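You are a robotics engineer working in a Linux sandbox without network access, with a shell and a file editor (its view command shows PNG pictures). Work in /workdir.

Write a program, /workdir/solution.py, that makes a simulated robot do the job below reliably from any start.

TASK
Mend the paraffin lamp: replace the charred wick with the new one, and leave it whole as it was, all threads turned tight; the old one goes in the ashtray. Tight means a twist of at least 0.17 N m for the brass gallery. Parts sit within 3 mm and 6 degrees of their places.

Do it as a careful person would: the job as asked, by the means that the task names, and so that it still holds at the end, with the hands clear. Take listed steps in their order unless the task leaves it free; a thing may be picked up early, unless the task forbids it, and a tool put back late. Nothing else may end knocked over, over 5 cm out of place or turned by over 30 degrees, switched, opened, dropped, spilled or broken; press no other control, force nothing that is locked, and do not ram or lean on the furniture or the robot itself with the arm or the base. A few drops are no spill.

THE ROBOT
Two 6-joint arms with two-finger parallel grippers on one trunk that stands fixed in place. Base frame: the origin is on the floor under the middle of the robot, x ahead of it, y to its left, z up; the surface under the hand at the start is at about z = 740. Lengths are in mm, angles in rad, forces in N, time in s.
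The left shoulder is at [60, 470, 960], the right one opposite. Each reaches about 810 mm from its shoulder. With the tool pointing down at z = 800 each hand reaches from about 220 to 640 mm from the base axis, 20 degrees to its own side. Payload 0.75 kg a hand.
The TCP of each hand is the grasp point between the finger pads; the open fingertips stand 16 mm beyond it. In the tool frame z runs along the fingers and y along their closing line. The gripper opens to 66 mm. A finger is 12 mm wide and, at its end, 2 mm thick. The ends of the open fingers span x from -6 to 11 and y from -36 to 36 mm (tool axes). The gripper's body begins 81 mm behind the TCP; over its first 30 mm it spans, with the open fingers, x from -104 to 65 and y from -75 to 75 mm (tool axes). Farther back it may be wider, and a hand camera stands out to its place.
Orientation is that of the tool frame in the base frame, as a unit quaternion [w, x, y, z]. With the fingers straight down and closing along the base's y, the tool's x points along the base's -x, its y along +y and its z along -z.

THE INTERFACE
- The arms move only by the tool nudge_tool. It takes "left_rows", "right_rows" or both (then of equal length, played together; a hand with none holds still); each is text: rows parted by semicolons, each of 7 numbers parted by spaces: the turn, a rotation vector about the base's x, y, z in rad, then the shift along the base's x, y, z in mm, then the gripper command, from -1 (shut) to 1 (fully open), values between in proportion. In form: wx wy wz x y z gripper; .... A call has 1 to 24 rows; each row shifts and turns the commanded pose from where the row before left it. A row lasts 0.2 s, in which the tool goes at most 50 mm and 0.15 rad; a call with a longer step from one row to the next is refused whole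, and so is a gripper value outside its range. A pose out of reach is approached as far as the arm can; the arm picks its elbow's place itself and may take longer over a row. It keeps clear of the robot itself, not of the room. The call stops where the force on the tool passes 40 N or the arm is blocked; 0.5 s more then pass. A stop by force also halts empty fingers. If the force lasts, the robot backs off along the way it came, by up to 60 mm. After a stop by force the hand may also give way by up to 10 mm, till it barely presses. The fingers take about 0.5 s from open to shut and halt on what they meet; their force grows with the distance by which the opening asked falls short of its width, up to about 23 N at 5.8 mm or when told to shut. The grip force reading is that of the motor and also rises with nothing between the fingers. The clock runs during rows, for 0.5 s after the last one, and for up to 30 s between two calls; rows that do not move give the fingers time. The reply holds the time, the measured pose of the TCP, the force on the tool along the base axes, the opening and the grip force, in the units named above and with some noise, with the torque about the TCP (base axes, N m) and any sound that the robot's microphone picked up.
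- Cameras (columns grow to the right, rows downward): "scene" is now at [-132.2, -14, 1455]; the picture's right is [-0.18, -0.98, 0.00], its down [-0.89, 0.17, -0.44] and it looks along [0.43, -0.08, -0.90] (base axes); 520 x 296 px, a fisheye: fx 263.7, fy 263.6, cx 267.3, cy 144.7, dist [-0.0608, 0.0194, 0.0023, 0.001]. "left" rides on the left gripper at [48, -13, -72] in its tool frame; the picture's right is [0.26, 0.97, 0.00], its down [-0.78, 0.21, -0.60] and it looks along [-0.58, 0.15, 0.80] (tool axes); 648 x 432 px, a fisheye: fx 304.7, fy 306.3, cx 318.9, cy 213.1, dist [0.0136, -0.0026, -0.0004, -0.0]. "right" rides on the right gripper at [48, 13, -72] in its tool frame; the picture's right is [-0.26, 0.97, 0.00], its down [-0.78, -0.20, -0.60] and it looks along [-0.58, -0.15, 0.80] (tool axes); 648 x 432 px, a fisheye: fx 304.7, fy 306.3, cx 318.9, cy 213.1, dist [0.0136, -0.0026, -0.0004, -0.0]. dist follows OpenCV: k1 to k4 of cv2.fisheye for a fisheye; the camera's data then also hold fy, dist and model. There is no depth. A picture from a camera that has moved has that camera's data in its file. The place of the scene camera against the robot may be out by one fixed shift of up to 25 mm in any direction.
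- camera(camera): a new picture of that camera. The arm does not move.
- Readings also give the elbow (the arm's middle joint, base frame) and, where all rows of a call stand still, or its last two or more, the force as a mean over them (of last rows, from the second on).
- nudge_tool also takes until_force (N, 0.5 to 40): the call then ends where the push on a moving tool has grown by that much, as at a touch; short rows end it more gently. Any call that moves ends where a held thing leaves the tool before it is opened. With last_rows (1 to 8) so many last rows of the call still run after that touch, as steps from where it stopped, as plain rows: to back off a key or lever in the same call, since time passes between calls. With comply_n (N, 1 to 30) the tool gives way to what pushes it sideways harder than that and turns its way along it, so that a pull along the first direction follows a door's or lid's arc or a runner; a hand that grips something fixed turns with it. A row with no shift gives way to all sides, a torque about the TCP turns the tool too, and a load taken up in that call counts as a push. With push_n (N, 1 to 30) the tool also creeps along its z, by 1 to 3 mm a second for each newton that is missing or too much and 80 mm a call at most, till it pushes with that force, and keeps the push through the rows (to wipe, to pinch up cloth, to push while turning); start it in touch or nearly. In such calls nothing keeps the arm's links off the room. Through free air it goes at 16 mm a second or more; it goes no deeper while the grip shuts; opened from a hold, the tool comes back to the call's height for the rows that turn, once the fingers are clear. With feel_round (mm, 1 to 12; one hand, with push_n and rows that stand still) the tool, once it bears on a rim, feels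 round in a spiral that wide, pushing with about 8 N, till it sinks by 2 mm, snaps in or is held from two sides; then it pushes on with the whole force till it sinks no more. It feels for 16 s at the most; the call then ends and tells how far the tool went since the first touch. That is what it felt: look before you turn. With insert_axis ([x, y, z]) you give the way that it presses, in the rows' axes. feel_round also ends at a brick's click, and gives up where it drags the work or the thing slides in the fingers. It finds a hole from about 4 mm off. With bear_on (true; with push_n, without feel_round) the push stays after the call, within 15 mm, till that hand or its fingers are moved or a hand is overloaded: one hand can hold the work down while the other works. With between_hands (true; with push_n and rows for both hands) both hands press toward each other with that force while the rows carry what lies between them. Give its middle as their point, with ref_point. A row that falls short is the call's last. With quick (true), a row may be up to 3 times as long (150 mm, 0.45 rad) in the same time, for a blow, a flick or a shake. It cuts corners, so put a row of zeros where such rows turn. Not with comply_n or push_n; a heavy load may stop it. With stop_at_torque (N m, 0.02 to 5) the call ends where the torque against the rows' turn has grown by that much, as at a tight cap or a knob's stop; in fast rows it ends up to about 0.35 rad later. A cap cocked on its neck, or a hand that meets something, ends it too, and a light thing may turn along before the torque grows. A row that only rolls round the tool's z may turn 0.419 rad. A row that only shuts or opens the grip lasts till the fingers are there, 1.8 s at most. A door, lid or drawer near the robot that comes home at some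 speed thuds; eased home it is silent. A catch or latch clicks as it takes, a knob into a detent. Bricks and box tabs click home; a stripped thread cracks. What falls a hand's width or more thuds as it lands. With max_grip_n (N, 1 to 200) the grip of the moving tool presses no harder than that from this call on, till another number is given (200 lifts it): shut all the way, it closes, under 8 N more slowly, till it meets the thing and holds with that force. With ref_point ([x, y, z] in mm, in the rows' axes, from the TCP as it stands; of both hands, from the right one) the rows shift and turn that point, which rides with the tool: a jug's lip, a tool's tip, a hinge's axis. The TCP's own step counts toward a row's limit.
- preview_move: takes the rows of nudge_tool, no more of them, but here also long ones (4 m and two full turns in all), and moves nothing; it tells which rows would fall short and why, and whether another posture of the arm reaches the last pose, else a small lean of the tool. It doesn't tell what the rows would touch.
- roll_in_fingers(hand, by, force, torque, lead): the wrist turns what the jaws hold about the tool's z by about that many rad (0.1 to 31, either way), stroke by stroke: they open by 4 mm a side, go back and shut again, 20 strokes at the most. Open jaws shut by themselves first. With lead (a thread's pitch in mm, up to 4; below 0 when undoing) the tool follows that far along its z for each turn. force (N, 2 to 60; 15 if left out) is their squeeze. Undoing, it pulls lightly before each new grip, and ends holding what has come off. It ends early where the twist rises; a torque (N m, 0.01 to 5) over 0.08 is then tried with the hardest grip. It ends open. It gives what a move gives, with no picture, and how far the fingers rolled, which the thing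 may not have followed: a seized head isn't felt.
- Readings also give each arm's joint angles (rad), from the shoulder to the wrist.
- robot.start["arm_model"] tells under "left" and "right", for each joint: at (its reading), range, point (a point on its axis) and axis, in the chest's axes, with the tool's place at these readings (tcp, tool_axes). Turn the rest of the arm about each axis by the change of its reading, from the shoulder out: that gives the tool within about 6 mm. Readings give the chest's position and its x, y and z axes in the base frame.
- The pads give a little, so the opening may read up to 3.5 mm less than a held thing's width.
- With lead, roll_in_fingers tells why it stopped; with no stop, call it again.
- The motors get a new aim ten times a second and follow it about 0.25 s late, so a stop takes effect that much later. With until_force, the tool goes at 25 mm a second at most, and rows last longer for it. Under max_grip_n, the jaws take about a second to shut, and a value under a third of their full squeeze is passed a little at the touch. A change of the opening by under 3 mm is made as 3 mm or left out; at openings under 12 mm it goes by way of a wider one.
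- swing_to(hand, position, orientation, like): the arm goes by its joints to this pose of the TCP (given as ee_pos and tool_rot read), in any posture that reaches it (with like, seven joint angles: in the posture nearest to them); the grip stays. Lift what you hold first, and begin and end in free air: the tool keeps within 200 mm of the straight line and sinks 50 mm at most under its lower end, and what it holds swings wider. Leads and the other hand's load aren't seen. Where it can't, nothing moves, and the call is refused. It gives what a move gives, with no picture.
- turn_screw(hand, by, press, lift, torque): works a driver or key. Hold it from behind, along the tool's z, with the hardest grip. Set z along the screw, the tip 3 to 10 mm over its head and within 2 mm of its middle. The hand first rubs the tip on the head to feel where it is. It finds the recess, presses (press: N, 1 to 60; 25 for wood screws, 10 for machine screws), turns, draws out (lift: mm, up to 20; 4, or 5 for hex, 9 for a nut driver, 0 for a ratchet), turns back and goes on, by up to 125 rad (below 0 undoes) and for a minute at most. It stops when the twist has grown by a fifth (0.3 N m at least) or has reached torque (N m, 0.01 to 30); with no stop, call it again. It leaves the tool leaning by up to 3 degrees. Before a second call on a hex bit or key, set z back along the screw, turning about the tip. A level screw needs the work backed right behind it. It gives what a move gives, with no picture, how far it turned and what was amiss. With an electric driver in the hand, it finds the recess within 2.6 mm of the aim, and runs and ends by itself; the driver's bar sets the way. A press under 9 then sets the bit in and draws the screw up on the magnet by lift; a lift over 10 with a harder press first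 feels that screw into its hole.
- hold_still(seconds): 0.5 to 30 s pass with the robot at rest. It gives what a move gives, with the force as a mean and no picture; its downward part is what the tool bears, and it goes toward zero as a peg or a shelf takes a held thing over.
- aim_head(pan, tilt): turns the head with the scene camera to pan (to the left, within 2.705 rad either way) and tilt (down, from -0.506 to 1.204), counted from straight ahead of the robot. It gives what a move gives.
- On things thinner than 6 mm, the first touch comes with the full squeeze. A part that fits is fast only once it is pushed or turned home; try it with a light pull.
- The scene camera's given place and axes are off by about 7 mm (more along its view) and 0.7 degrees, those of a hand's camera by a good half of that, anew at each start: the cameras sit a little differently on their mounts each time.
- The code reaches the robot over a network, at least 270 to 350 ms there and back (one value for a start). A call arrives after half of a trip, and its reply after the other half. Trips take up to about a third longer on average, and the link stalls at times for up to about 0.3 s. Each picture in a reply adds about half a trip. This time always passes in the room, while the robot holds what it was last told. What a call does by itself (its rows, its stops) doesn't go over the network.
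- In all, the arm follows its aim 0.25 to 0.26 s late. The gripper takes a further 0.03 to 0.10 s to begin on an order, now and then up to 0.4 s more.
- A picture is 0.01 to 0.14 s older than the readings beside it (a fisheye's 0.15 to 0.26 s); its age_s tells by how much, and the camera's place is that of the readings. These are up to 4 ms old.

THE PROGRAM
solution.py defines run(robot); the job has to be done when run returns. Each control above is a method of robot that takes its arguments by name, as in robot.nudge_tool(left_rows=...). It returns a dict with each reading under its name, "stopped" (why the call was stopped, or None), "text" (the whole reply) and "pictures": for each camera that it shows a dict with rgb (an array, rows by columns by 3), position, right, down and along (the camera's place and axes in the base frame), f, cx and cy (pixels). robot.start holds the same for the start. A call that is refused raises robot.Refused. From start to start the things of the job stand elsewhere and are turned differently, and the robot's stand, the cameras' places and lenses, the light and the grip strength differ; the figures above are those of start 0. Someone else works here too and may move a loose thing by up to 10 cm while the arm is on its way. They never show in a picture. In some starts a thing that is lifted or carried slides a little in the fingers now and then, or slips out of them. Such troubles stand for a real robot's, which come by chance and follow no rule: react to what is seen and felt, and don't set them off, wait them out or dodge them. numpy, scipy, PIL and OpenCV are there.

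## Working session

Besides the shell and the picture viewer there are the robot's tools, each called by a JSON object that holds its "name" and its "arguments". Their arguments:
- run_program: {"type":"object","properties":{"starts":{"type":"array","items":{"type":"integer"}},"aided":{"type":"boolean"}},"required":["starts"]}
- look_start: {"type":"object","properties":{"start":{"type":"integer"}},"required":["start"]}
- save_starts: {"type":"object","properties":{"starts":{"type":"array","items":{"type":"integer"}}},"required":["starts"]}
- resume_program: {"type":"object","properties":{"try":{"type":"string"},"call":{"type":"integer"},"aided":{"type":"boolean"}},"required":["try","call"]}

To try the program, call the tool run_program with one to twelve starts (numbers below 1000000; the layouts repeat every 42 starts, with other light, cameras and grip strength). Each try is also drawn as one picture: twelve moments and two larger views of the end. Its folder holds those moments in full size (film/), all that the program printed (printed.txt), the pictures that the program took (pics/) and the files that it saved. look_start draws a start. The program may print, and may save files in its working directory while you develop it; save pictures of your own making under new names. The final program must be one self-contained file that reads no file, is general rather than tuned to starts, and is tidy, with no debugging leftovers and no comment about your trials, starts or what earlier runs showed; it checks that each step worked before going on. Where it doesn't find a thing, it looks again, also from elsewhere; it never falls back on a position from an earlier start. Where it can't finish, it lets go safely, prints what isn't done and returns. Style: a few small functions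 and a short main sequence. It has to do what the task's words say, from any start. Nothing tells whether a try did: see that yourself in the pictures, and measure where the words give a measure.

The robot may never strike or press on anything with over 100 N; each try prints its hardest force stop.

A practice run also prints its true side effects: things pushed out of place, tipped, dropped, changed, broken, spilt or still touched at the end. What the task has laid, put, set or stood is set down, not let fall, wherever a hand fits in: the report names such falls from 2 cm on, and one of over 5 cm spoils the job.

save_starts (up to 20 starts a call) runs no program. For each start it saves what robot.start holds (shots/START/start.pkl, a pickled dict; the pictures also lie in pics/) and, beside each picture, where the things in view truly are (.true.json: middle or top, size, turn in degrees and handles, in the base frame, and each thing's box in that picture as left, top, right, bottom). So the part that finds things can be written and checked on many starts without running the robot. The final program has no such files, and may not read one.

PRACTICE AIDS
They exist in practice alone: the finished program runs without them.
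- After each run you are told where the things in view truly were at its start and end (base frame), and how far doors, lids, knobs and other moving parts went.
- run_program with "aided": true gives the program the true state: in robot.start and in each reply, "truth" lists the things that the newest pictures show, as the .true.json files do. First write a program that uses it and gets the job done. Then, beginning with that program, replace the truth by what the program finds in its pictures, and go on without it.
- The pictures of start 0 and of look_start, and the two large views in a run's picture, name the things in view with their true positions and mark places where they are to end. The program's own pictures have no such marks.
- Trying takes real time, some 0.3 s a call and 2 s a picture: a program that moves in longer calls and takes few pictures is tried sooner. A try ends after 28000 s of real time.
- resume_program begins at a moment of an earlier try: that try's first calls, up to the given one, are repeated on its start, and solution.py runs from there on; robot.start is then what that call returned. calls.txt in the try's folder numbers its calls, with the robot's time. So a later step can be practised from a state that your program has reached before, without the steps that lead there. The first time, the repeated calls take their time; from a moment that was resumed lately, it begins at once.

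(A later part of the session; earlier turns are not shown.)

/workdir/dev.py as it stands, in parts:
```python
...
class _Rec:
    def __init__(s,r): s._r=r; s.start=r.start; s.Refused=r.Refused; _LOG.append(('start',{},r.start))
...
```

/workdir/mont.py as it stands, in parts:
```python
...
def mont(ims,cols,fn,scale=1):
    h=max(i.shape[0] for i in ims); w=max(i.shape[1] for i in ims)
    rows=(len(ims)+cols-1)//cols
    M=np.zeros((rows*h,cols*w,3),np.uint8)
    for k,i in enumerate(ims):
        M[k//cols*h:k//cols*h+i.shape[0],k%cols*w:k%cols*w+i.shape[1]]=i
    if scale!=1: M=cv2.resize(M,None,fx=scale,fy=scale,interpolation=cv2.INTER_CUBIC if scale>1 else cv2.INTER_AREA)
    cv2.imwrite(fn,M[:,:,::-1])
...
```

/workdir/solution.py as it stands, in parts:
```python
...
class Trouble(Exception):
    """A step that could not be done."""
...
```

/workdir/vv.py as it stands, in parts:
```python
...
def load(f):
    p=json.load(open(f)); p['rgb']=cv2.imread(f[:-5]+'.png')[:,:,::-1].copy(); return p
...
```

{"name": "run_program", "arguments": {"starts": [100,101,102,103,104,105,106,107,108,109,110,112]}}

```text
start 100: the program ran to its end; ended at 620 s after 402 calls; force stops 0; side effects: none; picture: runs/031_start100/film.png
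truly, at the start (base frame, mm): wick middle [503.0, -51.0, 769.0], turned 97.0 degrees; glass chimney middle [470.0, 80.0, 903.0], turned -90.0 degrees; opal shade middle [470.0, 80.0, 915.0], turned -90.0 degrees; brass gallery middle [470.0, 80.0, 843.0], turned -90.0 degrees; dish top [350.0, -127.0, 753.0], turned 34.0 degrees; ashtray middle [350.0, -127.0, 758.0], turned 34.0 degrees; lamp font middle [470.0, 80.0, 795.0], turned -90.0 degrees; lamp board middle [450.0, 80.0, 756.0], turned -90.0 degrees
truly, at the end (base frame, mm): burner cone middle [471.0, 79.0, 854.0], turned -89.0 degrees; glass chimney middle [471.0, 79.0, 903.0], turned -88.0 degrees; opal shade middle [470.0, 80.0, 915.0], turned -94.0 degrees; brass gallery middle [470.0, 79.0, 843.0], turned 53.0 degrees; charred wick middle [338.0, -103.0, 773.0], turned -111.0 degrees; dish top [350.0, -128.0, 753.0], turned 34.0 degrees; ashtray middle [350.0, -128.0, 758.0], turned 34.0 degrees

start 101: the program ran to its end; ended at 619 s after 398 calls; force stops 0; side effects: none; picture: runs/031_start101/film.png
truly, at the start (base frame, mm): wick middle [358.0, 78.0, 769.0], turned -78.0 degrees; glass chimney middle [420.0, 180.0, 903.0], turned -90.0 degrees; opal shade middle [420.0, 180.0, 915.0], turned -90.0 degrees; dish top [330.0, -80.0, 753.0], turned -90.0 degrees; ashtray middle [330.0, -80.0, 758.0], turned -90.0 degrees; lamp font middle [420.0, 180.0, 795.0], turned -90.0 degrees; lamp board middle [400.0, 180.0, 756.0], turned -90.0 degrees
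truly, at the end (base frame, mm): glass chimney middle [421.0, 179.0, 903.0], turned -89.0 degrees; opal shade middle [421.0, 178.0, 915.0], turned -95.0 degrees; brass gallery middle [421.0, 180.0, 843.0], turned 36.0 degrees; charred wick middle [319.0, -60.0, 773.0], turned -115.0 degrees; dish top [330.0, -81.0, 753.0], turned -90.0 degrees; lamp font middle [421.0, 180.0, 795.0], turned -90.0 degrees; lamp board middle [400.0, 180.0, 756.0], turned -90.0 degrees; ashtray middle [330.0, -81.0, 758.0], turned -90.0 degrees

start 102: the program ran to its end; ended at 597 s after 397 calls; force stops 0; side effects: none; picture: runs/031_start102/film.png
truly, at the start (base frame, mm): wick middle [277.0, 90.0, 769.0], turned 62.0 degrees; glass chimney middle [420.0, 230.0, 903.0], turned -90.0 degrees; opal shade middle [420.0, 230.0, 915.0], turned -90.0 degrees; dish top [330.0, -30.0, 753.0], turned -90.0 degrees; lamp font middle [420.0, 230.0, 795.0], turned -90.0 degrees; lamp board middle [400.0, 230.0, 756.0], turned -90.0 degrees
truly, at the end (base frame, mm): glass chimney middle [421.0, 229.0, 903.0], turned -88.0 degrees; opal shade middle [420.0, 228.0, 915.0], turned -91.0 degrees; charred wick middle [318.0, -11.0, 773.0], turned -119.0 degrees; dish top [330.0, -30.0, 753.0], turned -90.0 degrees; lamp font middle [420.0, 230.0, 795.0], turned -90.0 degrees; lamp board middle [400.0, 230.0, 756.0], turned -90.0 degrees

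start 103: the program ran to its end; ended at 664 s after 428 calls; force stops 0; side effects: none; picture: runs/031_start103/film.png
truly, at the start (base frame, mm): wick middle [348.0, 13.0, 769.0], turned 110.0 degrees; glass chimney middle [370.0, 130.0, 903.0], turned -90.0 degrees; opal shade middle [370.0, 130.0, 915.0], turned -90.0 degrees; brass gallery middle [370.0, 130.0, 843.0], turned -90.0 degrees; dish top [313.0, -111.0, 753.0], turned 95.0 degrees; ashtray middle [313.0, -111.0, 758.0], turned 95.0 degrees; lamp font middle [370.0, 130.0, 795.0], turned -90.0 degrees; lamp board middle [350.0, 130.0, 756.0], turned -90.0 degrees; lamp leaflet middle [663.0, 2.0, 873.0], turned -81.0 degrees
truly, at the end (base frame, mm): glass chimney middle [371.0, 128.0, 903.0], turned -93.0 degrees; opal shade middle [372.0, 128.0, 915.0], turned -77.0 degrees; charred wick middle [304.0, -91.0, 773.0], turned -108.0 degrees; dish top [313.0, -111.0, 753.0], turned 95.0 degrees; lamp font middle [371.0, 130.0, 795.0], turned -90.0 degrees; ashtray middle [313.0, -111.0, 758.0], turned 95.0 degrees; lamp board middle [350.0, 130.0, 756.0], turned -90.0 degrees
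the cone doesn't sit right

start 104: the program ran to its end; ended at 710 s after 452 calls; force stops 0; side effects: none; picture: runs/031_start104/film.png
truly, at the start (base frame, mm): wick middle [324.0, 142.0, 769.0], turned 169.0 degrees; glass chimney middle [420.0, 130.0, 903.0], turned -90.0 degrees; opal shade middle [420.0, 130.0, 915.0], turned -90.0 degrees; brass gallery middle [420.0, 130.0, 843.0], turned -90.0 degrees; dish top [330.0, -130.0, 753.0], turned -90.0 degrees; ashtray middle [330.0, -130.0, 758.0], turned -90.0 degrees; lamp font middle [420.0, 130.0, 795.0], turned -90.0 degrees; lamp board middle [400.0, 130.0, 756.0], turned -90.0 degrees
truly, at the end (base frame, mm): glass chimney middle [420.0, 128.0, 903.0], turned -91.0 degrees; opal shade middle [419.0, 128.0, 915.0], turned -89.0 degrees; brass gallery middle [420.0, 130.0, 843.0], turned 48.0 degrees; charred wick middle [321.0, -112.0, 773.0], turned -110.0 degrees; dish top [330.0, -130.0, 753.0], turned -90.0 degrees; lamp font middle [420.0, 130.0, 795.0], turned -90.0 degrees; ashtray middle [330.0, -130.0, 758.0], turned -90.0 degrees; lamp board middle [400.0, 130.0, 756.0], turned -90.0 degrees
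the left hand can't get at [ 326. -110.  793.]
the left hand can't get at [ 328. -111.  793.]

start 105: the program ran to its end; ended at 794 s after 402 calls; force stops 0; side effects: none; picture: runs/031_start105/film.png
truly, at the start (base frame, mm): wick middle [408.0, -24.0, 769.0], turned -111.0 degrees; glass chimney middle [420.0, 130.0, 903.0], turned -90.0 degrees; opal shade middle [420.0, 130.0, 915.0], turned -90.0 degrees; brass gallery middle [420.0, 130.0, 843.0], turned -90.0 degrees; dish top [330.0, -130.0, 753.0], turned -90.0 degrees; ashtray middle [330.0, -130.0, 758.0], turned -90.0 degrees; lamp font middle [420.0, 130.0, 795.0], turned -90.0 degrees; lamp board middle [400.0, 130.0, 756.0], turned -90.0 degrees
truly, at the end (base frame, mm): wick middle [507.0, 50.0, 769.0], turned 134.0 degrees; burner cone middle [476.0, 296.0, 762.0], turned -68.0 degrees; glass chimney middle [492.0, 465.0, 804.0], turned -47.0 degrees; opal shade middle [330.0, 455.0, 779.0], turned -51.0 degrees; brass gallery middle [325.0, 315.0, 767.0], turned 60.0 degrees; charred wick middle [321.0, -107.0, 773.0], turned -110.0 degrees; dish top [331.0, -130.0, 753.0], turned -90.0 degrees; lamp font middle [426.0, 133.0, 795.0], turned -94.0 degrees; ashtray middle [331.0, -130.0, 758.0], turned -90.0 degrees; lamp board middle [401.0, 130.0, 756.0], turned -90.0 degrees
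the new wick stuck 8 mm over its seat
the new wick stuck 6 mm over its seat
the new wick stuck 7 mm over its seat
the new wick stuck 6 mm over its seat
the new wick stuck 8 mm over its seat
the new wick stuck 8 mm over its seat
the new wick stuck 7 mm over its seat
the new wick stuck 10 mm over its seat
the new wick stuck 10 mm over its seat
the new wick stuck 8 mm over its seat
Stopped, as the new wick stuck 8 mm over its seat.
Not done: put on the new wick
Not done: put on the cone
Not done: put on the gallery
Not done: put on the chimney
Not done: put on the shade

start 106: the program ran to its end; ended at 629 s after 414 calls; force stops 0; side effects: none; picture: runs/031_start106/film.png
truly, at the start (base frame, mm): wick middle [422.0, 171.0, 769.0], turned 140.0 degrees; glass chimney middle [520.0, 230.0, 903.0], turned -90.0 degrees; opal shade middle [520.0, 230.0, 915.0], turned -90.0 degrees; brass gallery middle [520.0, 230.0, 843.0], turned -90.0 degrees; dish top [383.0, 32.0, 753.0], turned -82.0 degrees; ashtray middle [383.0, 32.0, 758.0], turned -82.0 degrees; lamp font middle [520.0, 230.0, 795.0], turned -90.0 degrees; lamp board middle [500.0, 230.0, 756.0], turned -90.0 degrees
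truly, at the end (base frame, mm): burner cone middle [519.0, 230.0, 854.0], turned -89.0 degrees; glass chimney middle [521.0, 230.0, 903.0], turned -90.0 degrees; opal shade middle [521.0, 229.0, 915.0], turned -78.0 degrees; brass gallery middle [520.0, 230.0, 843.0], turned 52.0 degrees; charred wick middle [368.0, 51.0, 773.0], turned -113.0 degrees; dish top [383.0, 32.0, 753.0], turned -82.0 degrees; lamp font middle [520.0, 230.0, 795.0], turned -90.0 degrees; lamp board middle [500.0, 230.0, 756.0], turned -90.0 degrees

start 107: the program ran to its end; ended at 636 s after 399 calls; force stops 0; side effects: none; picture: runs/031_start107/film.png
truly, at the start (base frame, mm): wick middle [311.0, 88.0, 769.0], turned 159.0 degrees; glass chimney middle [420.0, 180.0, 903.0], turned -90.0 degrees; opal shade middle [420.0, 180.0, 915.0], turned -90.0 degrees; brass gallery middle [420.0, 180.0, 843.0], turned -90.0 degrees; dish top [330.0, -80.0, 753.0], turned -90.0 degrees; ashtray middle [330.0, -80.0, 758.0], turned -90.0 degrees; lamp font middle [420.0, 180.0, 795.0], turned -90.0 degrees; lamp board middle [400.0, 180.0, 756.0], turned -90.0 degrees
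truly, at the end (base frame, mm): glass chimney middle [420.0, 179.0, 903.0], turned -85.0 degrees; opal shade middle [420.0, 178.0, 915.0], turned -92.0 degrees; charred wick middle [322.0, -62.0, 773.0], turned -114.0 degrees; dish top [330.0, -80.0, 753.0], turned -90.0 degrees; lamp font middle [420.0, 180.0, 795.0], turned -90.0 degrees; lamp board middle [400.0, 180.0, 756.0], turned -90.0 degrees; ashtray middle [330.0, -80.0, 758.0], turned -90.0 degrees

start 108: the program ran to its end; ended at 1519 s after 486 calls; force stops 0; side effects: none; picture: runs/031_start108/film.png
truly, at the start (base frame, mm): wick middle [288.0, -44.0, 769.0], turned 26.0 degrees; glass chimney middle [420.0, 130.0, 903.0], turned -90.0 degrees; opal shade middle [420.0, 130.0, 915.0], turned -90.0 degrees; brass gallery middle [420.0, 130.0, 843.0], turned -90.0 degrees; dish top [386.0, -116.0, 753.0], turned 21.0 degrees; ashtray middle [386.0, -116.0, 758.0], turned 21.0 degrees; lamp font middle [420.0, 130.0, 795.0], turned -90.0 degrees; lamp board middle [400.0, 130.0, 756.0], turned -90.0 degrees
truly, at the end (base frame, mm): burner cone middle [419.0, 130.0, 854.0], turned -94.0 degrees; glass chimney middle [492.0, 463.0, 774.0], turned 172.0 degrees; opal shade middle [332.0, 452.0, 779.0], turned -51.0 degrees; brass gallery middle [420.0, 130.0, 843.0], turned 53.0 degrees; charred wick middle [374.0, -98.0, 773.0], turned -108.0 degrees; dish top [386.0, -116.0, 753.0], turned 21.0 degrees; lamp font middle [420.0, 130.0, 795.0], turned -90.0 degrees; ashtray middle [386.0, -116.0, 758.0], turned 21.0 degrees; lamp board middle [400.0, 130.0, 756.0], turned -90.0 degrees
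the left hand was stopped in row 6 (left hand): the held thing left the tool; the commanded pose is now the measured one
the chimney isn't to be found
the chimney isn't to be found
the chimney doesn't stay as it was put
the chimney isn't to be found
Stopped, as the chimney isn't to be found.
Not done: put on the chimney
Not done: put on the shade

start 109: the program ran to its end; ended at 624 s after 391 calls; force stops 0; side effects: none; picture: runs/031_start109/film.png
truly, at the start (base frame, mm): wick middle [357.0, 27.0, 769.0], turned -158.0 degrees; glass chimney middle [420.0, 130.0, 903.0], turned -90.0 degrees; opal shade middle [420.0, 130.0, 915.0], turned -90.0 degrees; brass gallery middle [420.0, 130.0, 843.0], turned -90.0 degrees; dish top [330.0, -130.0, 753.0], turned -90.0 degrees; ashtray middle [330.0, -130.0, 758.0], turned -90.0 degrees; lamp font middle [420.0, 130.0, 795.0], turned -90.0 degrees; lamp board middle [400.0, 130.0, 756.0], turned -90.0 degrees
truly, at the end (base frame, mm): glass chimney middle [421.0, 129.0, 903.0], turned -89.0 degrees; opal shade middle [421.0, 129.0, 915.0], turned -92.0 degrees; charred wick middle [321.0, -114.0, 773.0], turned -113.0 degrees; dish top [330.0, -130.0, 753.0], turned -90.0 degrees; lamp font middle [420.0, 130.0, 795.0], turned -90.0 degrees; ashtray middle [330.0, -130.0, 758.0], turned -90.0 degrees; lamp board middle [400.0, 130.0, 756.0], turned -90.0 degrees

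start 110: the program ran to its end; ended at 752 s after 453 calls; force stops 0; side effects: none; picture: runs/031_start110/film.png
truly, at the start (base frame, mm): wick middle [324.0, -4.0, 769.0], turned -122.0 degrees; glass chimney middle [420.0, 30.0, 903.0], turned -90.0 degrees; opal shade middle [420.0, 30.0, 915.0], turned -90.0 degrees; brass gallery middle [420.0, 30.0, 843.0], turned -90.0 degrees; dish top [440.0, -161.0, 753.0], turned -107.0 degrees; lamp font middle [420.0, 30.0, 795.0], turned -90.0 degrees; lamp board middle [400.0, 30.0, 756.0], turned -90.0 degrees; ashtray middle [440.0, -161.0, 758.0], turned -107.0 degrees; lamp leaflet middle [697.0, -30.0, 873.0], turned -92.0 degrees
truly, at the end (base frame, mm): burner cone middle [421.0, 29.0, 854.0], turned -94.0 degrees; glass chimney middle [420.0, 30.0, 903.0], turned -91.0 degrees; opal shade middle [419.0, 31.0, 915.0], turned -89.0 degrees; brass gallery middle [421.0, 29.0, 843.0], turned 48.0 degrees; charred wick middle [432.0, -149.0, 773.0], turned -82.0 degrees; dish top [440.0, -161.0, 753.0], turned -107.0 degrees; ashtray middle [440.0, -161.0, 758.0], turned -107.0 degrees
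the fingers missed the charred wick
the gallery stuck 5 mm over its seat

start 112: the program ran to its end; ended at 719 s after 465 calls; force stops 0; side effects: none; picture: runs/031_start112/film.png
truly, at the start (base frame, mm): glass chimney middle [420.0, 30.0, 903.0], turned -90.0 degrees; opal shade middle [420.0, 30.0, 915.0], turned -90.0 degrees; brass gallery middle [420.0, 30.0, 843.0], turned -90.0 degrees; dish top [330.0, -230.0, 753.0], turned -90.0 degrees; ashtray middle [330.0, -230.0, 758.0], turned -90.0 degrees; lamp font middle [420.0, 30.0, 795.0], turned -90.0 degrees; lamp board middle [400.0, 30.0, 756.0], turned -90.0 degrees; lamp leaflet middle [715.0, -63.0, 873.0], turned -103.0 degrees
truly, at the end (base frame, mm): burner cone middle [420.0, 29.0, 854.0], turned -89.0 degrees; glass chimney middle [420.0, 28.0, 903.0], turned -94.0 degrees; opal shade middle [419.0, 29.0, 915.0], turned -91.0 degrees; brass gallery middle [421.0, 30.0, 843.0], turned 41.0 degrees; charred wick middle [325.0, -212.0, 773.0], turned -90.0 degrees; dish top [330.0, -230.0, 753.0], turned -90.0 degrees; ashtray middle [330.0, -230.0, 758.0], turned -90.0 degrees
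the left hand was stopped in row 8 (left hand): the held thing left the tool; the commanded pose is now the measured one
the left hand was stopped in row 6 (left hand): the held thing left the tool; the commanded pose is now the measured one
```

```bash
cd /workdir; ls runs/031_start105 runs/031_start105/pics | head -150 | tr '\n' ' '; cut -c1-200 runs/031_start105/calls.txt | sed -n '1,10p;225,300p'
```

```text
runs/031_start105: calls.txt film film.png pics printed.txt solution.py  runs/031_start105/pics: 000_left.json 000_left.png 000_right.json 000_right.png 000_scene.json 000_scene.png 008_scene.json 008_scene.png 011_left.json 011_left.png 013_left.json 013_left.png 016_left.json 016_left.png 018_left.json 018_left.png 022_left.json 022_left.png 040_left.json 040_left.png 052_left.json 052_left.png 056_left.json 056_left.png 071_left.json 071_left.png 085_left.json 085_left.png 088_left.json 088_left.png 120_left.json 120_left.png 125_left.json 125_left.png 136_left.json 136_left.png 140_left.json 140_left.png 153_left.json 153_left.png 165_left.json 165_left.png 168_left.json 168_left.png 170_left.json 170_left.png 172_left.json 172_left.png 183_left.json 183_left.png 197_left.json 197_left.png 201_left.json 201_left.png 203_left.json 203_left.png 205_left.json 205_left.png 208_left.json 208_left.png 225_left.json 225_left.png 229_left.json 229_left.png 251_left.json 251_left.png 253_left.json 253_left.png 268_left.json 268_left.png 270_left.json 270_left.png 274_left.json 274_left.png 279_left.json 279_left.png 296_left.json 296_left.png 313_left.json 313_left.png 331_left.json 331_left.png 333_left.json 333_left.png 338_left.json 338_left.png 343_left.json 343_left.png 358_left.json 358_left.png 360_left.json 360_left.png 377_left.json 377_left.png 393_left.json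 393_left.png 395_left.json 395_left.png 413_left.json 413_left.png 416_left.json 416_left.png 420_left.json 420_left.png 1 0.9 s swing_to
2 1.9 s swing_to
3 6.1 s nudge_tool
4 10.0 s nudge_tool
5 11.4 s aim_head
6 11.7 s camera
7 16.9 s nudge_tool
8 17.2 s camera
9 20.4 s nudge_tool
10 20.8 s camera
225 390.2 s nudge_tool
226 409.2 s nudge_tool
227 411.8 s nudge_tool
228 414.0 s nudge_tool
229 415.8 s nudge_tool
230 417.4 s nudge_tool
231 417.8 s camera
232 420.2 s nudge_tool
233 420.5 s camera
234 427.0 s nudge_tool
235 428.6 s nudge_tool
236 430.5 s nudge_tool
237 430.8 s camera
238 437.0 s nudge_tool
239 438.8 s nudge_tool
240 440.5 s nudge_tool
241 440.8 s camera
242 443.2 s nudge_tool
243 444.2 s nudge_tool
244 445.4 s nudge_tool
245 446.5 s nudge_tool
246 447.5 s nudge_tool
247 448.5 s nudge_tool
248 449.5 s nudge_tool
249 450.5 s nudge_tool
250 451.5 s nudge_tool
251 452.5 s nudge_tool
252 454.1 s nudge_tool
253 471.1 s nudge_tool
254 473.8 s nudge_tool
255 476.0 s nudge_tool
256 477.8 s nudge_tool
257 478.1 s camera
258 479.7 s nudge_tool
259 480.7 s nudge_tool
260 481.7 s nudge_tool
261 482.7 s nudge_tool
262 483.7 s nudge_tool
263 484.9 s nudge_tool
264 485.9 s nudge_tool
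265 487.0 s nudge_tool
266 487.9 s nudge_tool
267 489.0 s nudge_tool
268 490.0 s nudge_tool
269 491.6 s nudge_tool
270 508.6 s nudge_tool
271 511.2 s nudge_tool
272 513.2 s nudge_tool
273 513.5 s camera
274 515.2 s nudge_tool
275 516.2 s nudge_tool
276 517.2 s nudge_tool
277 518.2 s nudge_tool
278 519.2 s nudge_tool
279 520.3 s nudge_tool
280 521.4 s nudge_tool
281 522.4 s nudge_tool
282 523.4 s nudge_tool
283 524.4 s nudge_tool
284 525.4 s nudge_tool
285 527.0 s nudge_tool
286 544.0 s nudge_tool
287 546.6 s nudge_tool
288 548.6 s nudge_tool
289 550.3 s nudge_tool
290 550.6 s camera
291 553.0 s nudge_tool
292 553.3 s camera
293 559.7 s nudge_tool
294 561.1 s nudge_tool
295 562.9 s nudge_tool
296 564.5 s nudge_tool
297 564.8 s camera
298 571.1 s nudge_tool
299 572.5 s nudge_tool
300 574.1 s nudge_tool
```

View /workdir/runs/031_start105/film.png

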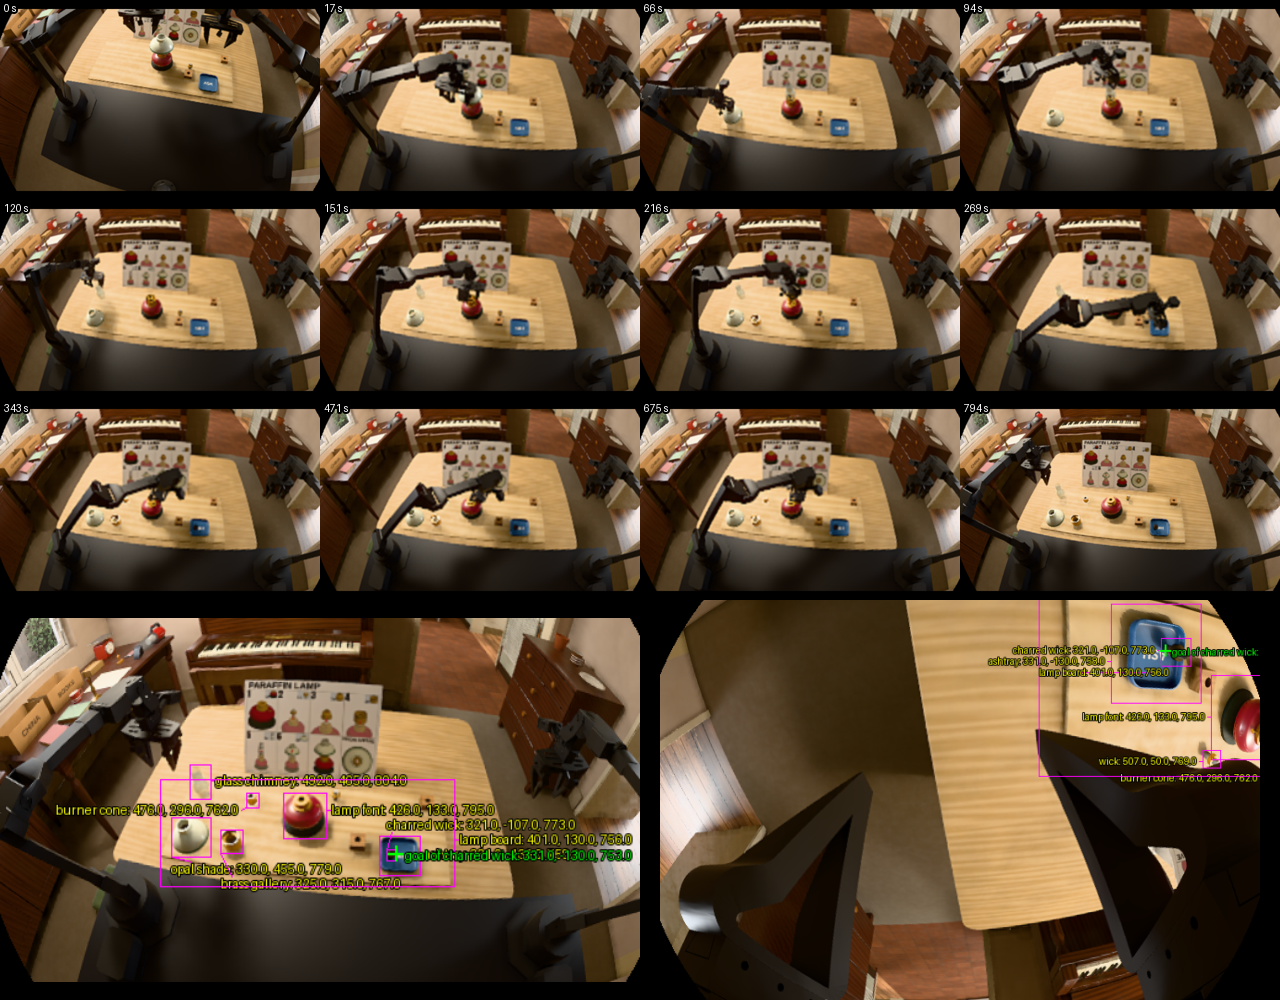

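```bash
cd /workdir; cat mont.py; python - <<'P'
from mont import mont
import cv2,json,numpy as np
R='runs/031_start105/pics/'
ims=[]
for n in (203,205,208,225,229,251):
    im=cv2.imread(R+'%03d_left.png'%n)[::-1,::-1]; im=np.ascontiguousarray(im[60:380,120:540]); cv2.putText(im,str(n),(4,16),0,.6,(255,255,255),2); ims.append(im)
    j=json.load(open(R+'%03d_left.json'%n)); print(n,j['position'],j['along'],j['down'])
cv2.imwrite('v/a.png',np.vstack([np.hstack(ims[:3]),np.hstack(ims[3:])]))
P
```

```text
import sys,pickle,numpy as np,cv2
def mont(ims,cols,fn,scale=1):
    h=max(i.shape[0] for i in ims); w=max(i.shape[1] for i in ims)
    rows=(len(ims)+cols-1)//cols
    M=np.zeros((rows*h,cols*w,3),np.uint8)
    for k,i in enumerate(ims):
        M[k//cols*h:k//cols*h+i.shape[0],k%cols*w:k%cols*w+i.shape[1]]=i
    if scale!=1: M=cv2.resize(M,None,fx=scale,fy=scale,interpolation=cv2.INTER_CUBIC if scale>1 else cv2.INTER_AREA)
    cv2.imwrite(fn,M[:,:,::-1])
if __name__=='__main__':
    ims=[]
    for s in [0,3,4,6,8,13,16,18,21,28,37,41]:
        d=pickle.load(open(f'shots/{s}/start.pkl','rb'))
        i=d['pictures']['scene']['rgb'].copy(); cv2.putText(i,str(s),(5,20),0,0.7,(255,255,0),2); ims.append(i)
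    mont(ims,3,'v/m.png')
    ims=[]
    for s in [3,21,28,10,31,41]:
        d=pickle.load(open(f'shots/{s}/start.pkl','rb'))
        i=d['pictures']['right' if s!=41 else 'left']['rgb'][::-1,::-1].copy(); cv2.putText(i,str(s),(5,20),0,0.7,(255,255,0),2); ims.append(i)
    mont(ims,3,'v/m2.png')
203 [337.6, 62.8, 1008.7] [0.3936, -0.3525, -0.8491] [0.6904, -0.4964, 0.5262]
205 [367.9, 45.9, 928.7] [0.4245, -0.3659, -0.8282] [0.6818, -0.4727, 0.5582]
208 [381.3, 6.7, 831.5] [0.8157, -0.4782, -0.3256] [0.3872, 0.0331, 0.9214]
225 [411.1, 129.6, 978.9] [0.0878, -0.0206, -0.9959] [0.179, -0.9832, 0.0361]
229 [413.7, 128.0, 974.3] [0.0844, -0.0142, -0.9964] [0.1836, -0.9825, 0.0295]
251 [415.2, 130.1, 967.5] [0.0824, -0.0117, -0.9966] [0.1817, -0.983, 0.0266]
```

View /workdir/v/a.png

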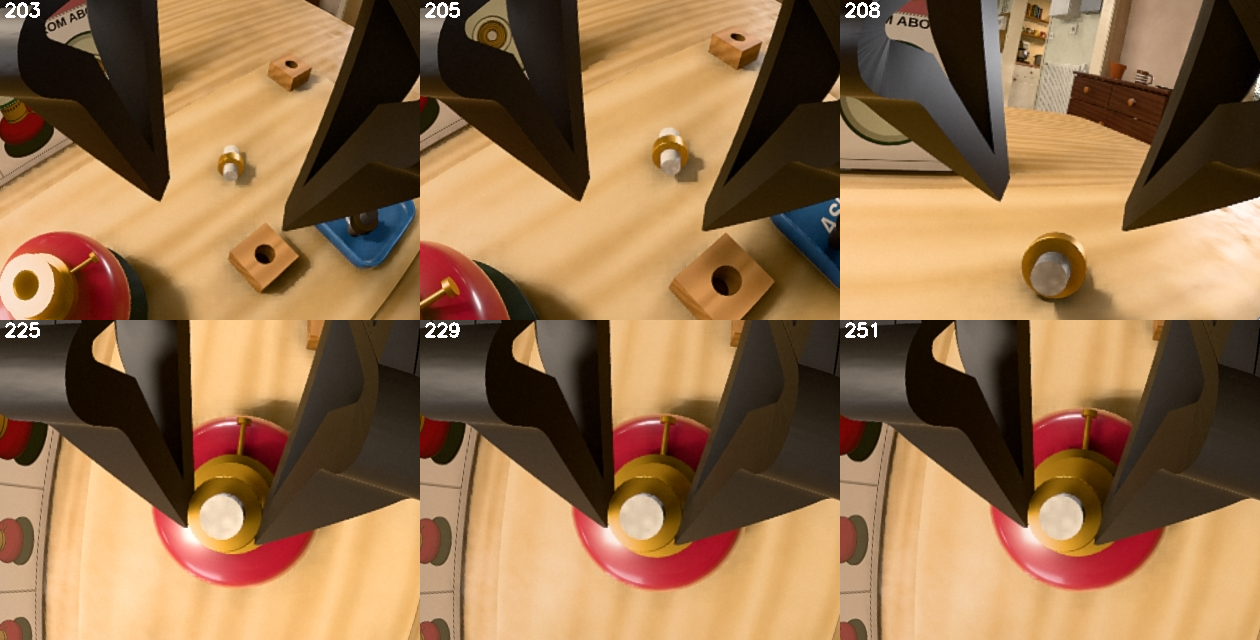

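View /workdir/runs/031_start108/film.png

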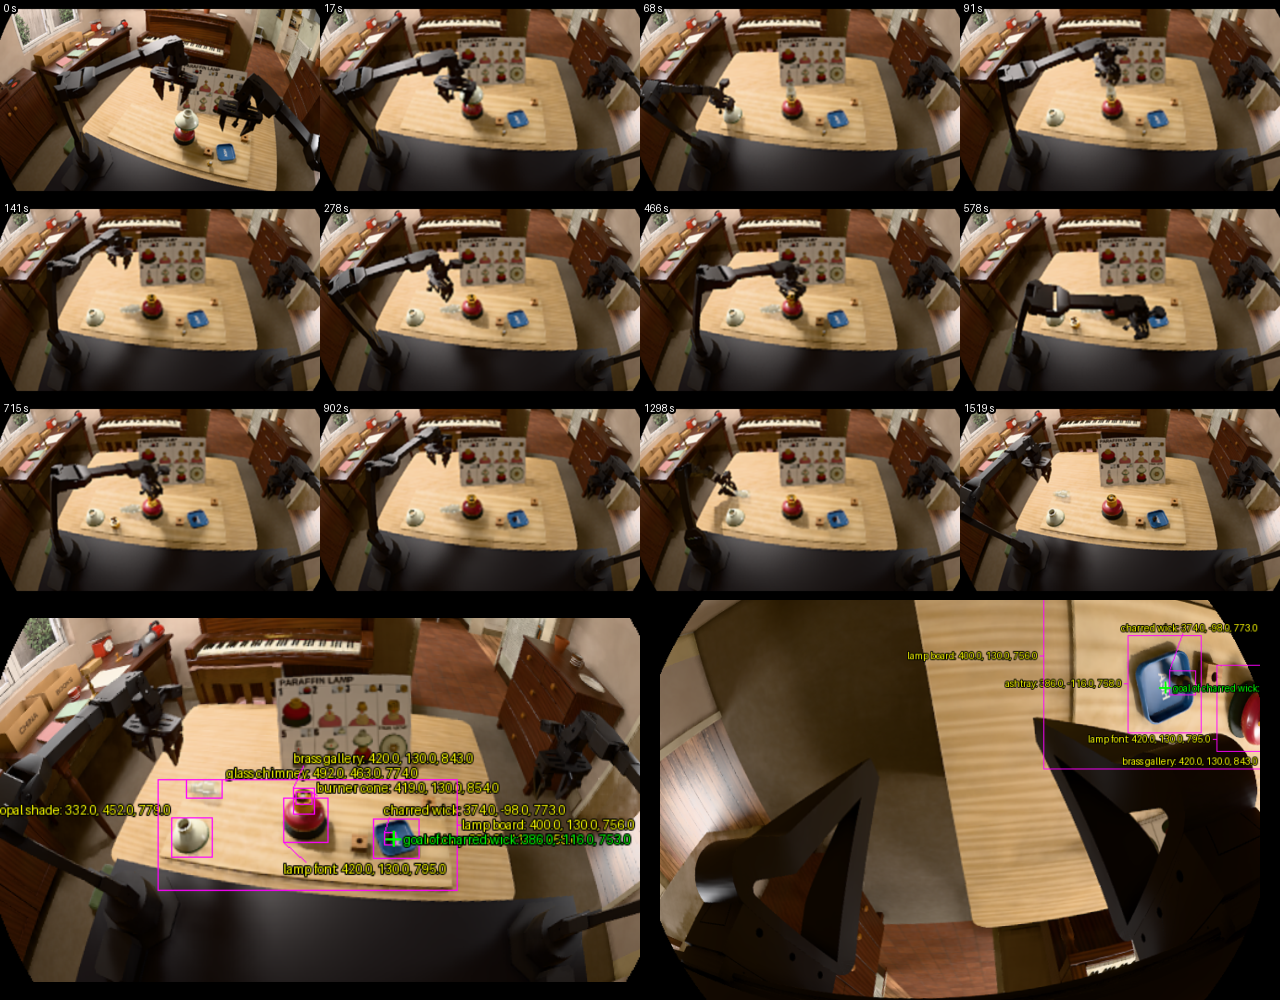

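```bash
cd /workdir; ls runs/031_start108/pics | grep png | tr '\n' ' '; grep -n camera runs/031_start108/calls.txt | awk '{printf "%s:%s ", $1,$2}'
```

```text
000_left.png 000_right.png 000_scene.png 008_scene.png 011_left.png 013_left.png 016_left.png 018_left.png 022_left.png 040_left.png 053_left.png 058_left.png 075_left.png 078_left.png 080_left.png 083_left.png 085_left.png 088_left.png 090_left.png 093_left.png 096_left.png 099_left.png 101_left.png 106_left.png 109_left.png 111_left.png 114_left.png 116_left.png 119_left.png 122_left.png 153_left.png 157_left.png 169_left.png 172_left.png 185_left.png 197_left.png 199_left.png 202_left.png 204_left.png 206_left.png 208_left.png 209_left.png 211_left.png 225_left.png 243_left.png 247_left.png 258_left.png 277_left.png 280_left.png 292_left.png 308_left.png 311_left.png 332_left.png 352_left.png 405_left.png 409_left.png 412_left.png 415_left.png 417_left.png 419_left.png 421_left.png 424_left.png 426_left.png 428_left.png 430_left.png 433_left.png 435_left.png 437_left.png 442_left.png 444_left.png 446_left.png 449_left.png 451_left.png 453_left.png 457_left.png 460_left.png 463_left.png 465_left.png 467_left.png 483_left.png 500_left.png 505_left.png 507_left.png 509_left.png 512_left.png 514_left.png 516_left.png 518_left.png 520_left.png 522_left.png 525_left.png 527_left.png 529_left.png 531_left.png 6:6:12.3 8:8:17.8 10:10:21.4 12:12:25.1 14:14:29.1 17:17:46.7 31:31:71.0 42:42:84.1 45:45:92.8 59:59:114.8 61:61:141.7 63:63:147.6 65:65:174.3 67:67:179.3 69:69:207.8 71:71:214.4 73:73:247.3 75:75:278.7 77:77:307.0 79:79:313.6 83:83:345.9 85:85:375.3 87:87:381.1 89:89:410.0 91:91:415.2 93:93:441.1 96:96:448.1 125:125:502.0 129:129:512.1 140:140:525.6 143:143:532.6 155:155:550.7 167:167:565.6 169:169:570.9 171:171:578.7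 173:173:583.6 175:175:591.3 177:177:595.4 178:178:596.3 180:180:600.1 193:193:619.2 211:211:640.5 214:214:646.6 225:225:663.3 243:243:683.7 246:246:690.4 258:258:708.3 273:273:725.9 276:276:732.5 296:296:760.5 316:316:783.6 367:367:856.4 371:371:866.1 374:374:874.2 376:376:902.5 378:378:907.5 380:380:934.8 382:382:940.1 384:384:969.4 386:386:974.8 388:388:1002.6 390:390:1008.1 392:392:1035.4 394:394:1064.6 396:396:1069.9 400:400:1101.8 402:402:1129.5 404:404:1134.5 406:406:1159.1 408:408:1164.0 410:410:1188.9 414:414:1199.4 417:417:1207.3 419:419:1233.3 421:421:1238.1 423:423:1262.5 439:439:1292.4 455:455:1311.1 460:460:1324.1 462:462:1345.2 464:464:1349.7 466:466:1367.9 468:468:1372.8 470:470:1394.4 472:472:1401.3 474:474:1425.4 476:476:1430.7 478:478:1454.6 480:480:1480.1 482:482:1486.9 484:484:1511.9 
```

```bash
cd /workdir; python - <<'P'
from mont import mont
import cv2,json,numpy as np
R='runs/031_start108/pics/'
ims=[]
for n in (78,80,83,85,88,90,96,99,101,106,116,119):
    im=np.ascontiguousarray(cv2.imread(R+'%03d_left.png'%n)[::-1,::-1]); cv2.putText(im,str(n),(4,26),0,.9,(255,255,255),2); ims.append(im[:,:,::-1])
mont(ims[:6],3,'v/a.png',.9); mont(ims[6:],3,'v/b.png',.9)
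P
```

```text
(no output)
```

View /workdir/v/a.png

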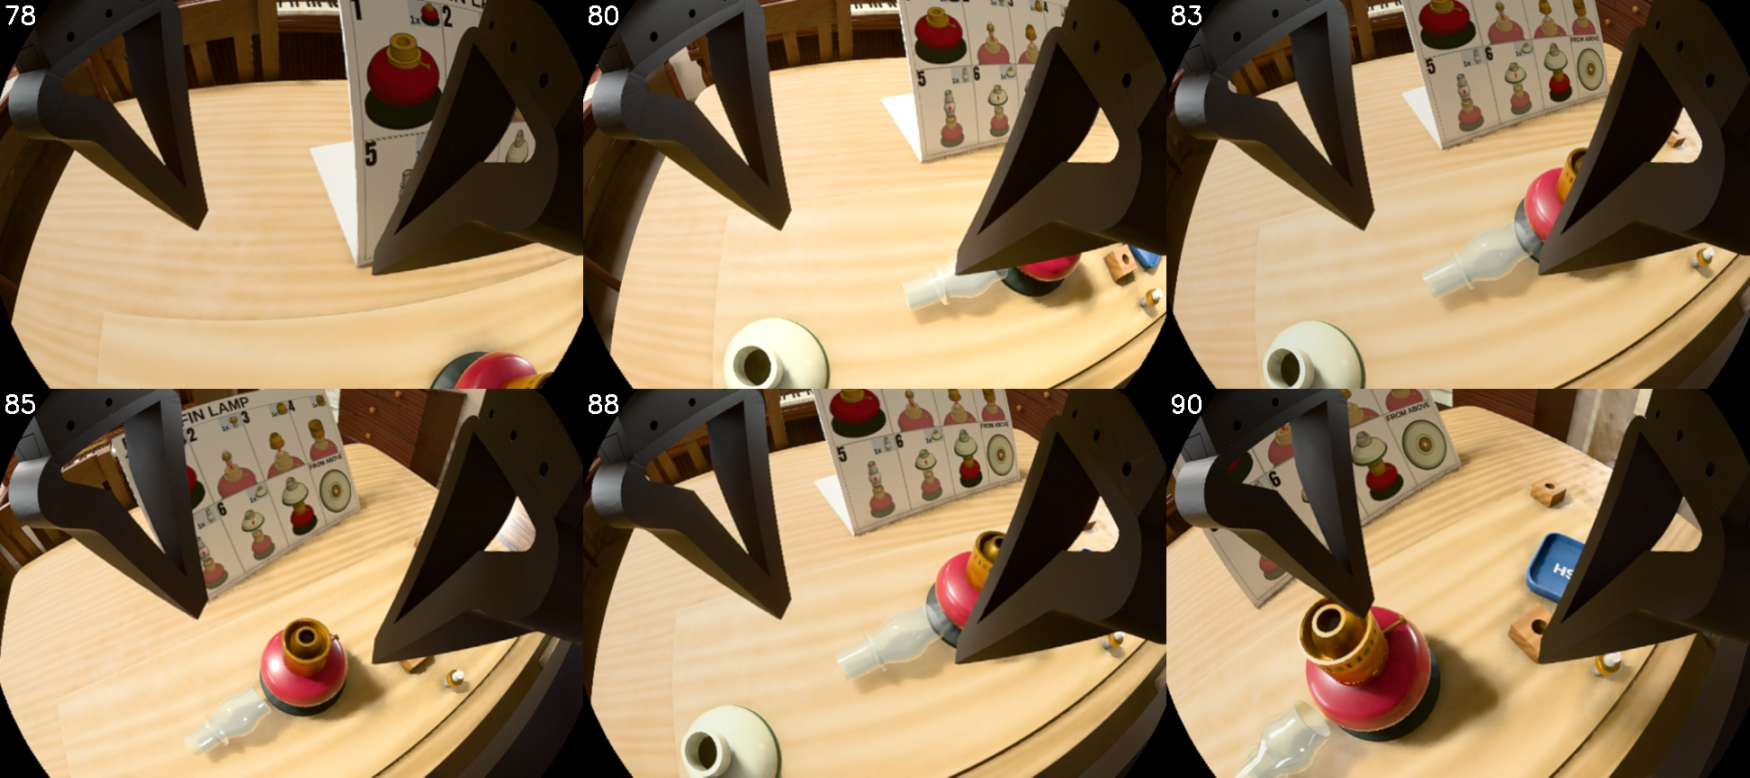

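```bash
cd /workdir; cp solution.py old/final_031.py; cat > x9.py <<'P'

def _ti(s,m):
    Exception.__init__(s,m)
    if 'stuck' in m or 'to be found' in m: print(m); raise SystemExit
Trouble.__init__=_ti
P
cat src/{a_geo,b_see,c_parts,d_hand,e_job}.py x9.py dev.py > solution.py; python -c "import solution"
```

```text
(no output)
```

{"name": "run_program", "arguments": {"starts": [105,108], "aided": true}}

```text
start 105: the program ran to its end; ended at 827 s after 552 calls; force stops 0; side effects: none; picture: runs/032_start105/film.png
truly, at the start (base frame, mm): wick middle [408.0, -24.0, 769.0], turned -111.0 degrees; glass chimney middle [420.0, 130.0, 903.0], turned -90.0 degrees; opal shade middle [420.0, 130.0, 915.0], turned -90.0 degrees; brass gallery middle [420.0, 130.0, 843.0], turned -90.0 degrees; dish top [330.0, -130.0, 753.0], turned -90.0 degrees; ashtray middle [330.0, -130.0, 758.0], turned -90.0 degrees; lamp font middle [420.0, 130.0, 795.0], turned -90.0 degrees; lamp board middle [400.0, 130.0, 756.0], turned -90.0 degrees
truly, at the end (base frame, mm): burner cone middle [420.0, 130.0, 854.0], turned -89.0 degrees; glass chimney middle [421.0, 131.0, 903.0], turned -90.0 degrees; opal shade middle [421.0, 131.0, 915.0], turned -96.0 degrees; brass gallery middle [420.0, 131.0, 843.0], turned 49.0 degrees; charred wick middle [321.0, -111.0, 773.0], turned -110.0 degrees; dish top [330.0, -131.0, 753.0], turned -90.0 degrees; lamp font middle [420.0, 131.0, 795.0], turned -90.0 degrees; ashtray middle [330.0, -131.0, 758.0], turned -90.0 degrees; lamp board middle [400.0, 130.0, 756.0], turned -90.0 degrees
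the left hand was stopped in row 7 (left hand): the held thing left the tool; the commanded pose is now the measured one
the left hand can't get at [ 328. -111.  793.]
the left hand can't get at [ 327. -112.  793.]
the left hand can't get at [ 326. -110.  793.]
the left hand can't get at [ 325. -111.  793.]
the left hand can't get at [ 327. -112.  793.]
real time 1160 cpu 45 sim 827

start 108: the program ran to its end; ended at 655 s after 411 calls; force stops 0; side effects: none; picture: runs/032_start108/film.png
truly, at the start (base frame, mm): wick middle [288.0, -44.0, 769.0], turned 26.0 degrees; glass chimney middle [420.0, 130.0, 903.0], turned -90.0 degrees; opal shade middle [420.0, 130.0, 915.0], turned -90.0 degrees; brass gallery middle [420.0, 130.0, 843.0], turned -90.0 degrees; dish top [386.0, -116.0, 753.0], turned 21.0 degrees; ashtray middle [386.0, -116.0, 758.0], turned 21.0 degrees; lamp font middle [420.0, 130.0, 795.0], turned -90.0 degrees; lamp board middle [400.0, 130.0, 756.0], turned -90.0 degrees
truly, at the end (base frame, mm): glass chimney middle [420.0, 131.0, 903.0], turned -90.0 degrees; opal shade middle [420.0, 132.0, 915.0], turned -90.0 degrees; brass gallery middle [420.0, 130.0, 843.0], turned 46.0 degrees; charred wick middle [377.0, -97.0, 773.0], turned -108.0 degrees; dish top [386.0, -116.0, 753.0], turned 21.0 degrees; lamp font middle [420.0, 130.0, 795.0], turned -90.0 degrees; ashtray middle [386.0, -116.0, 758.0], turned 21.0 degrees; lamp board middle [400.0, 130.0, 756.0], turned -90.0 degrees
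real time 978 cpu 44 sim 655
```

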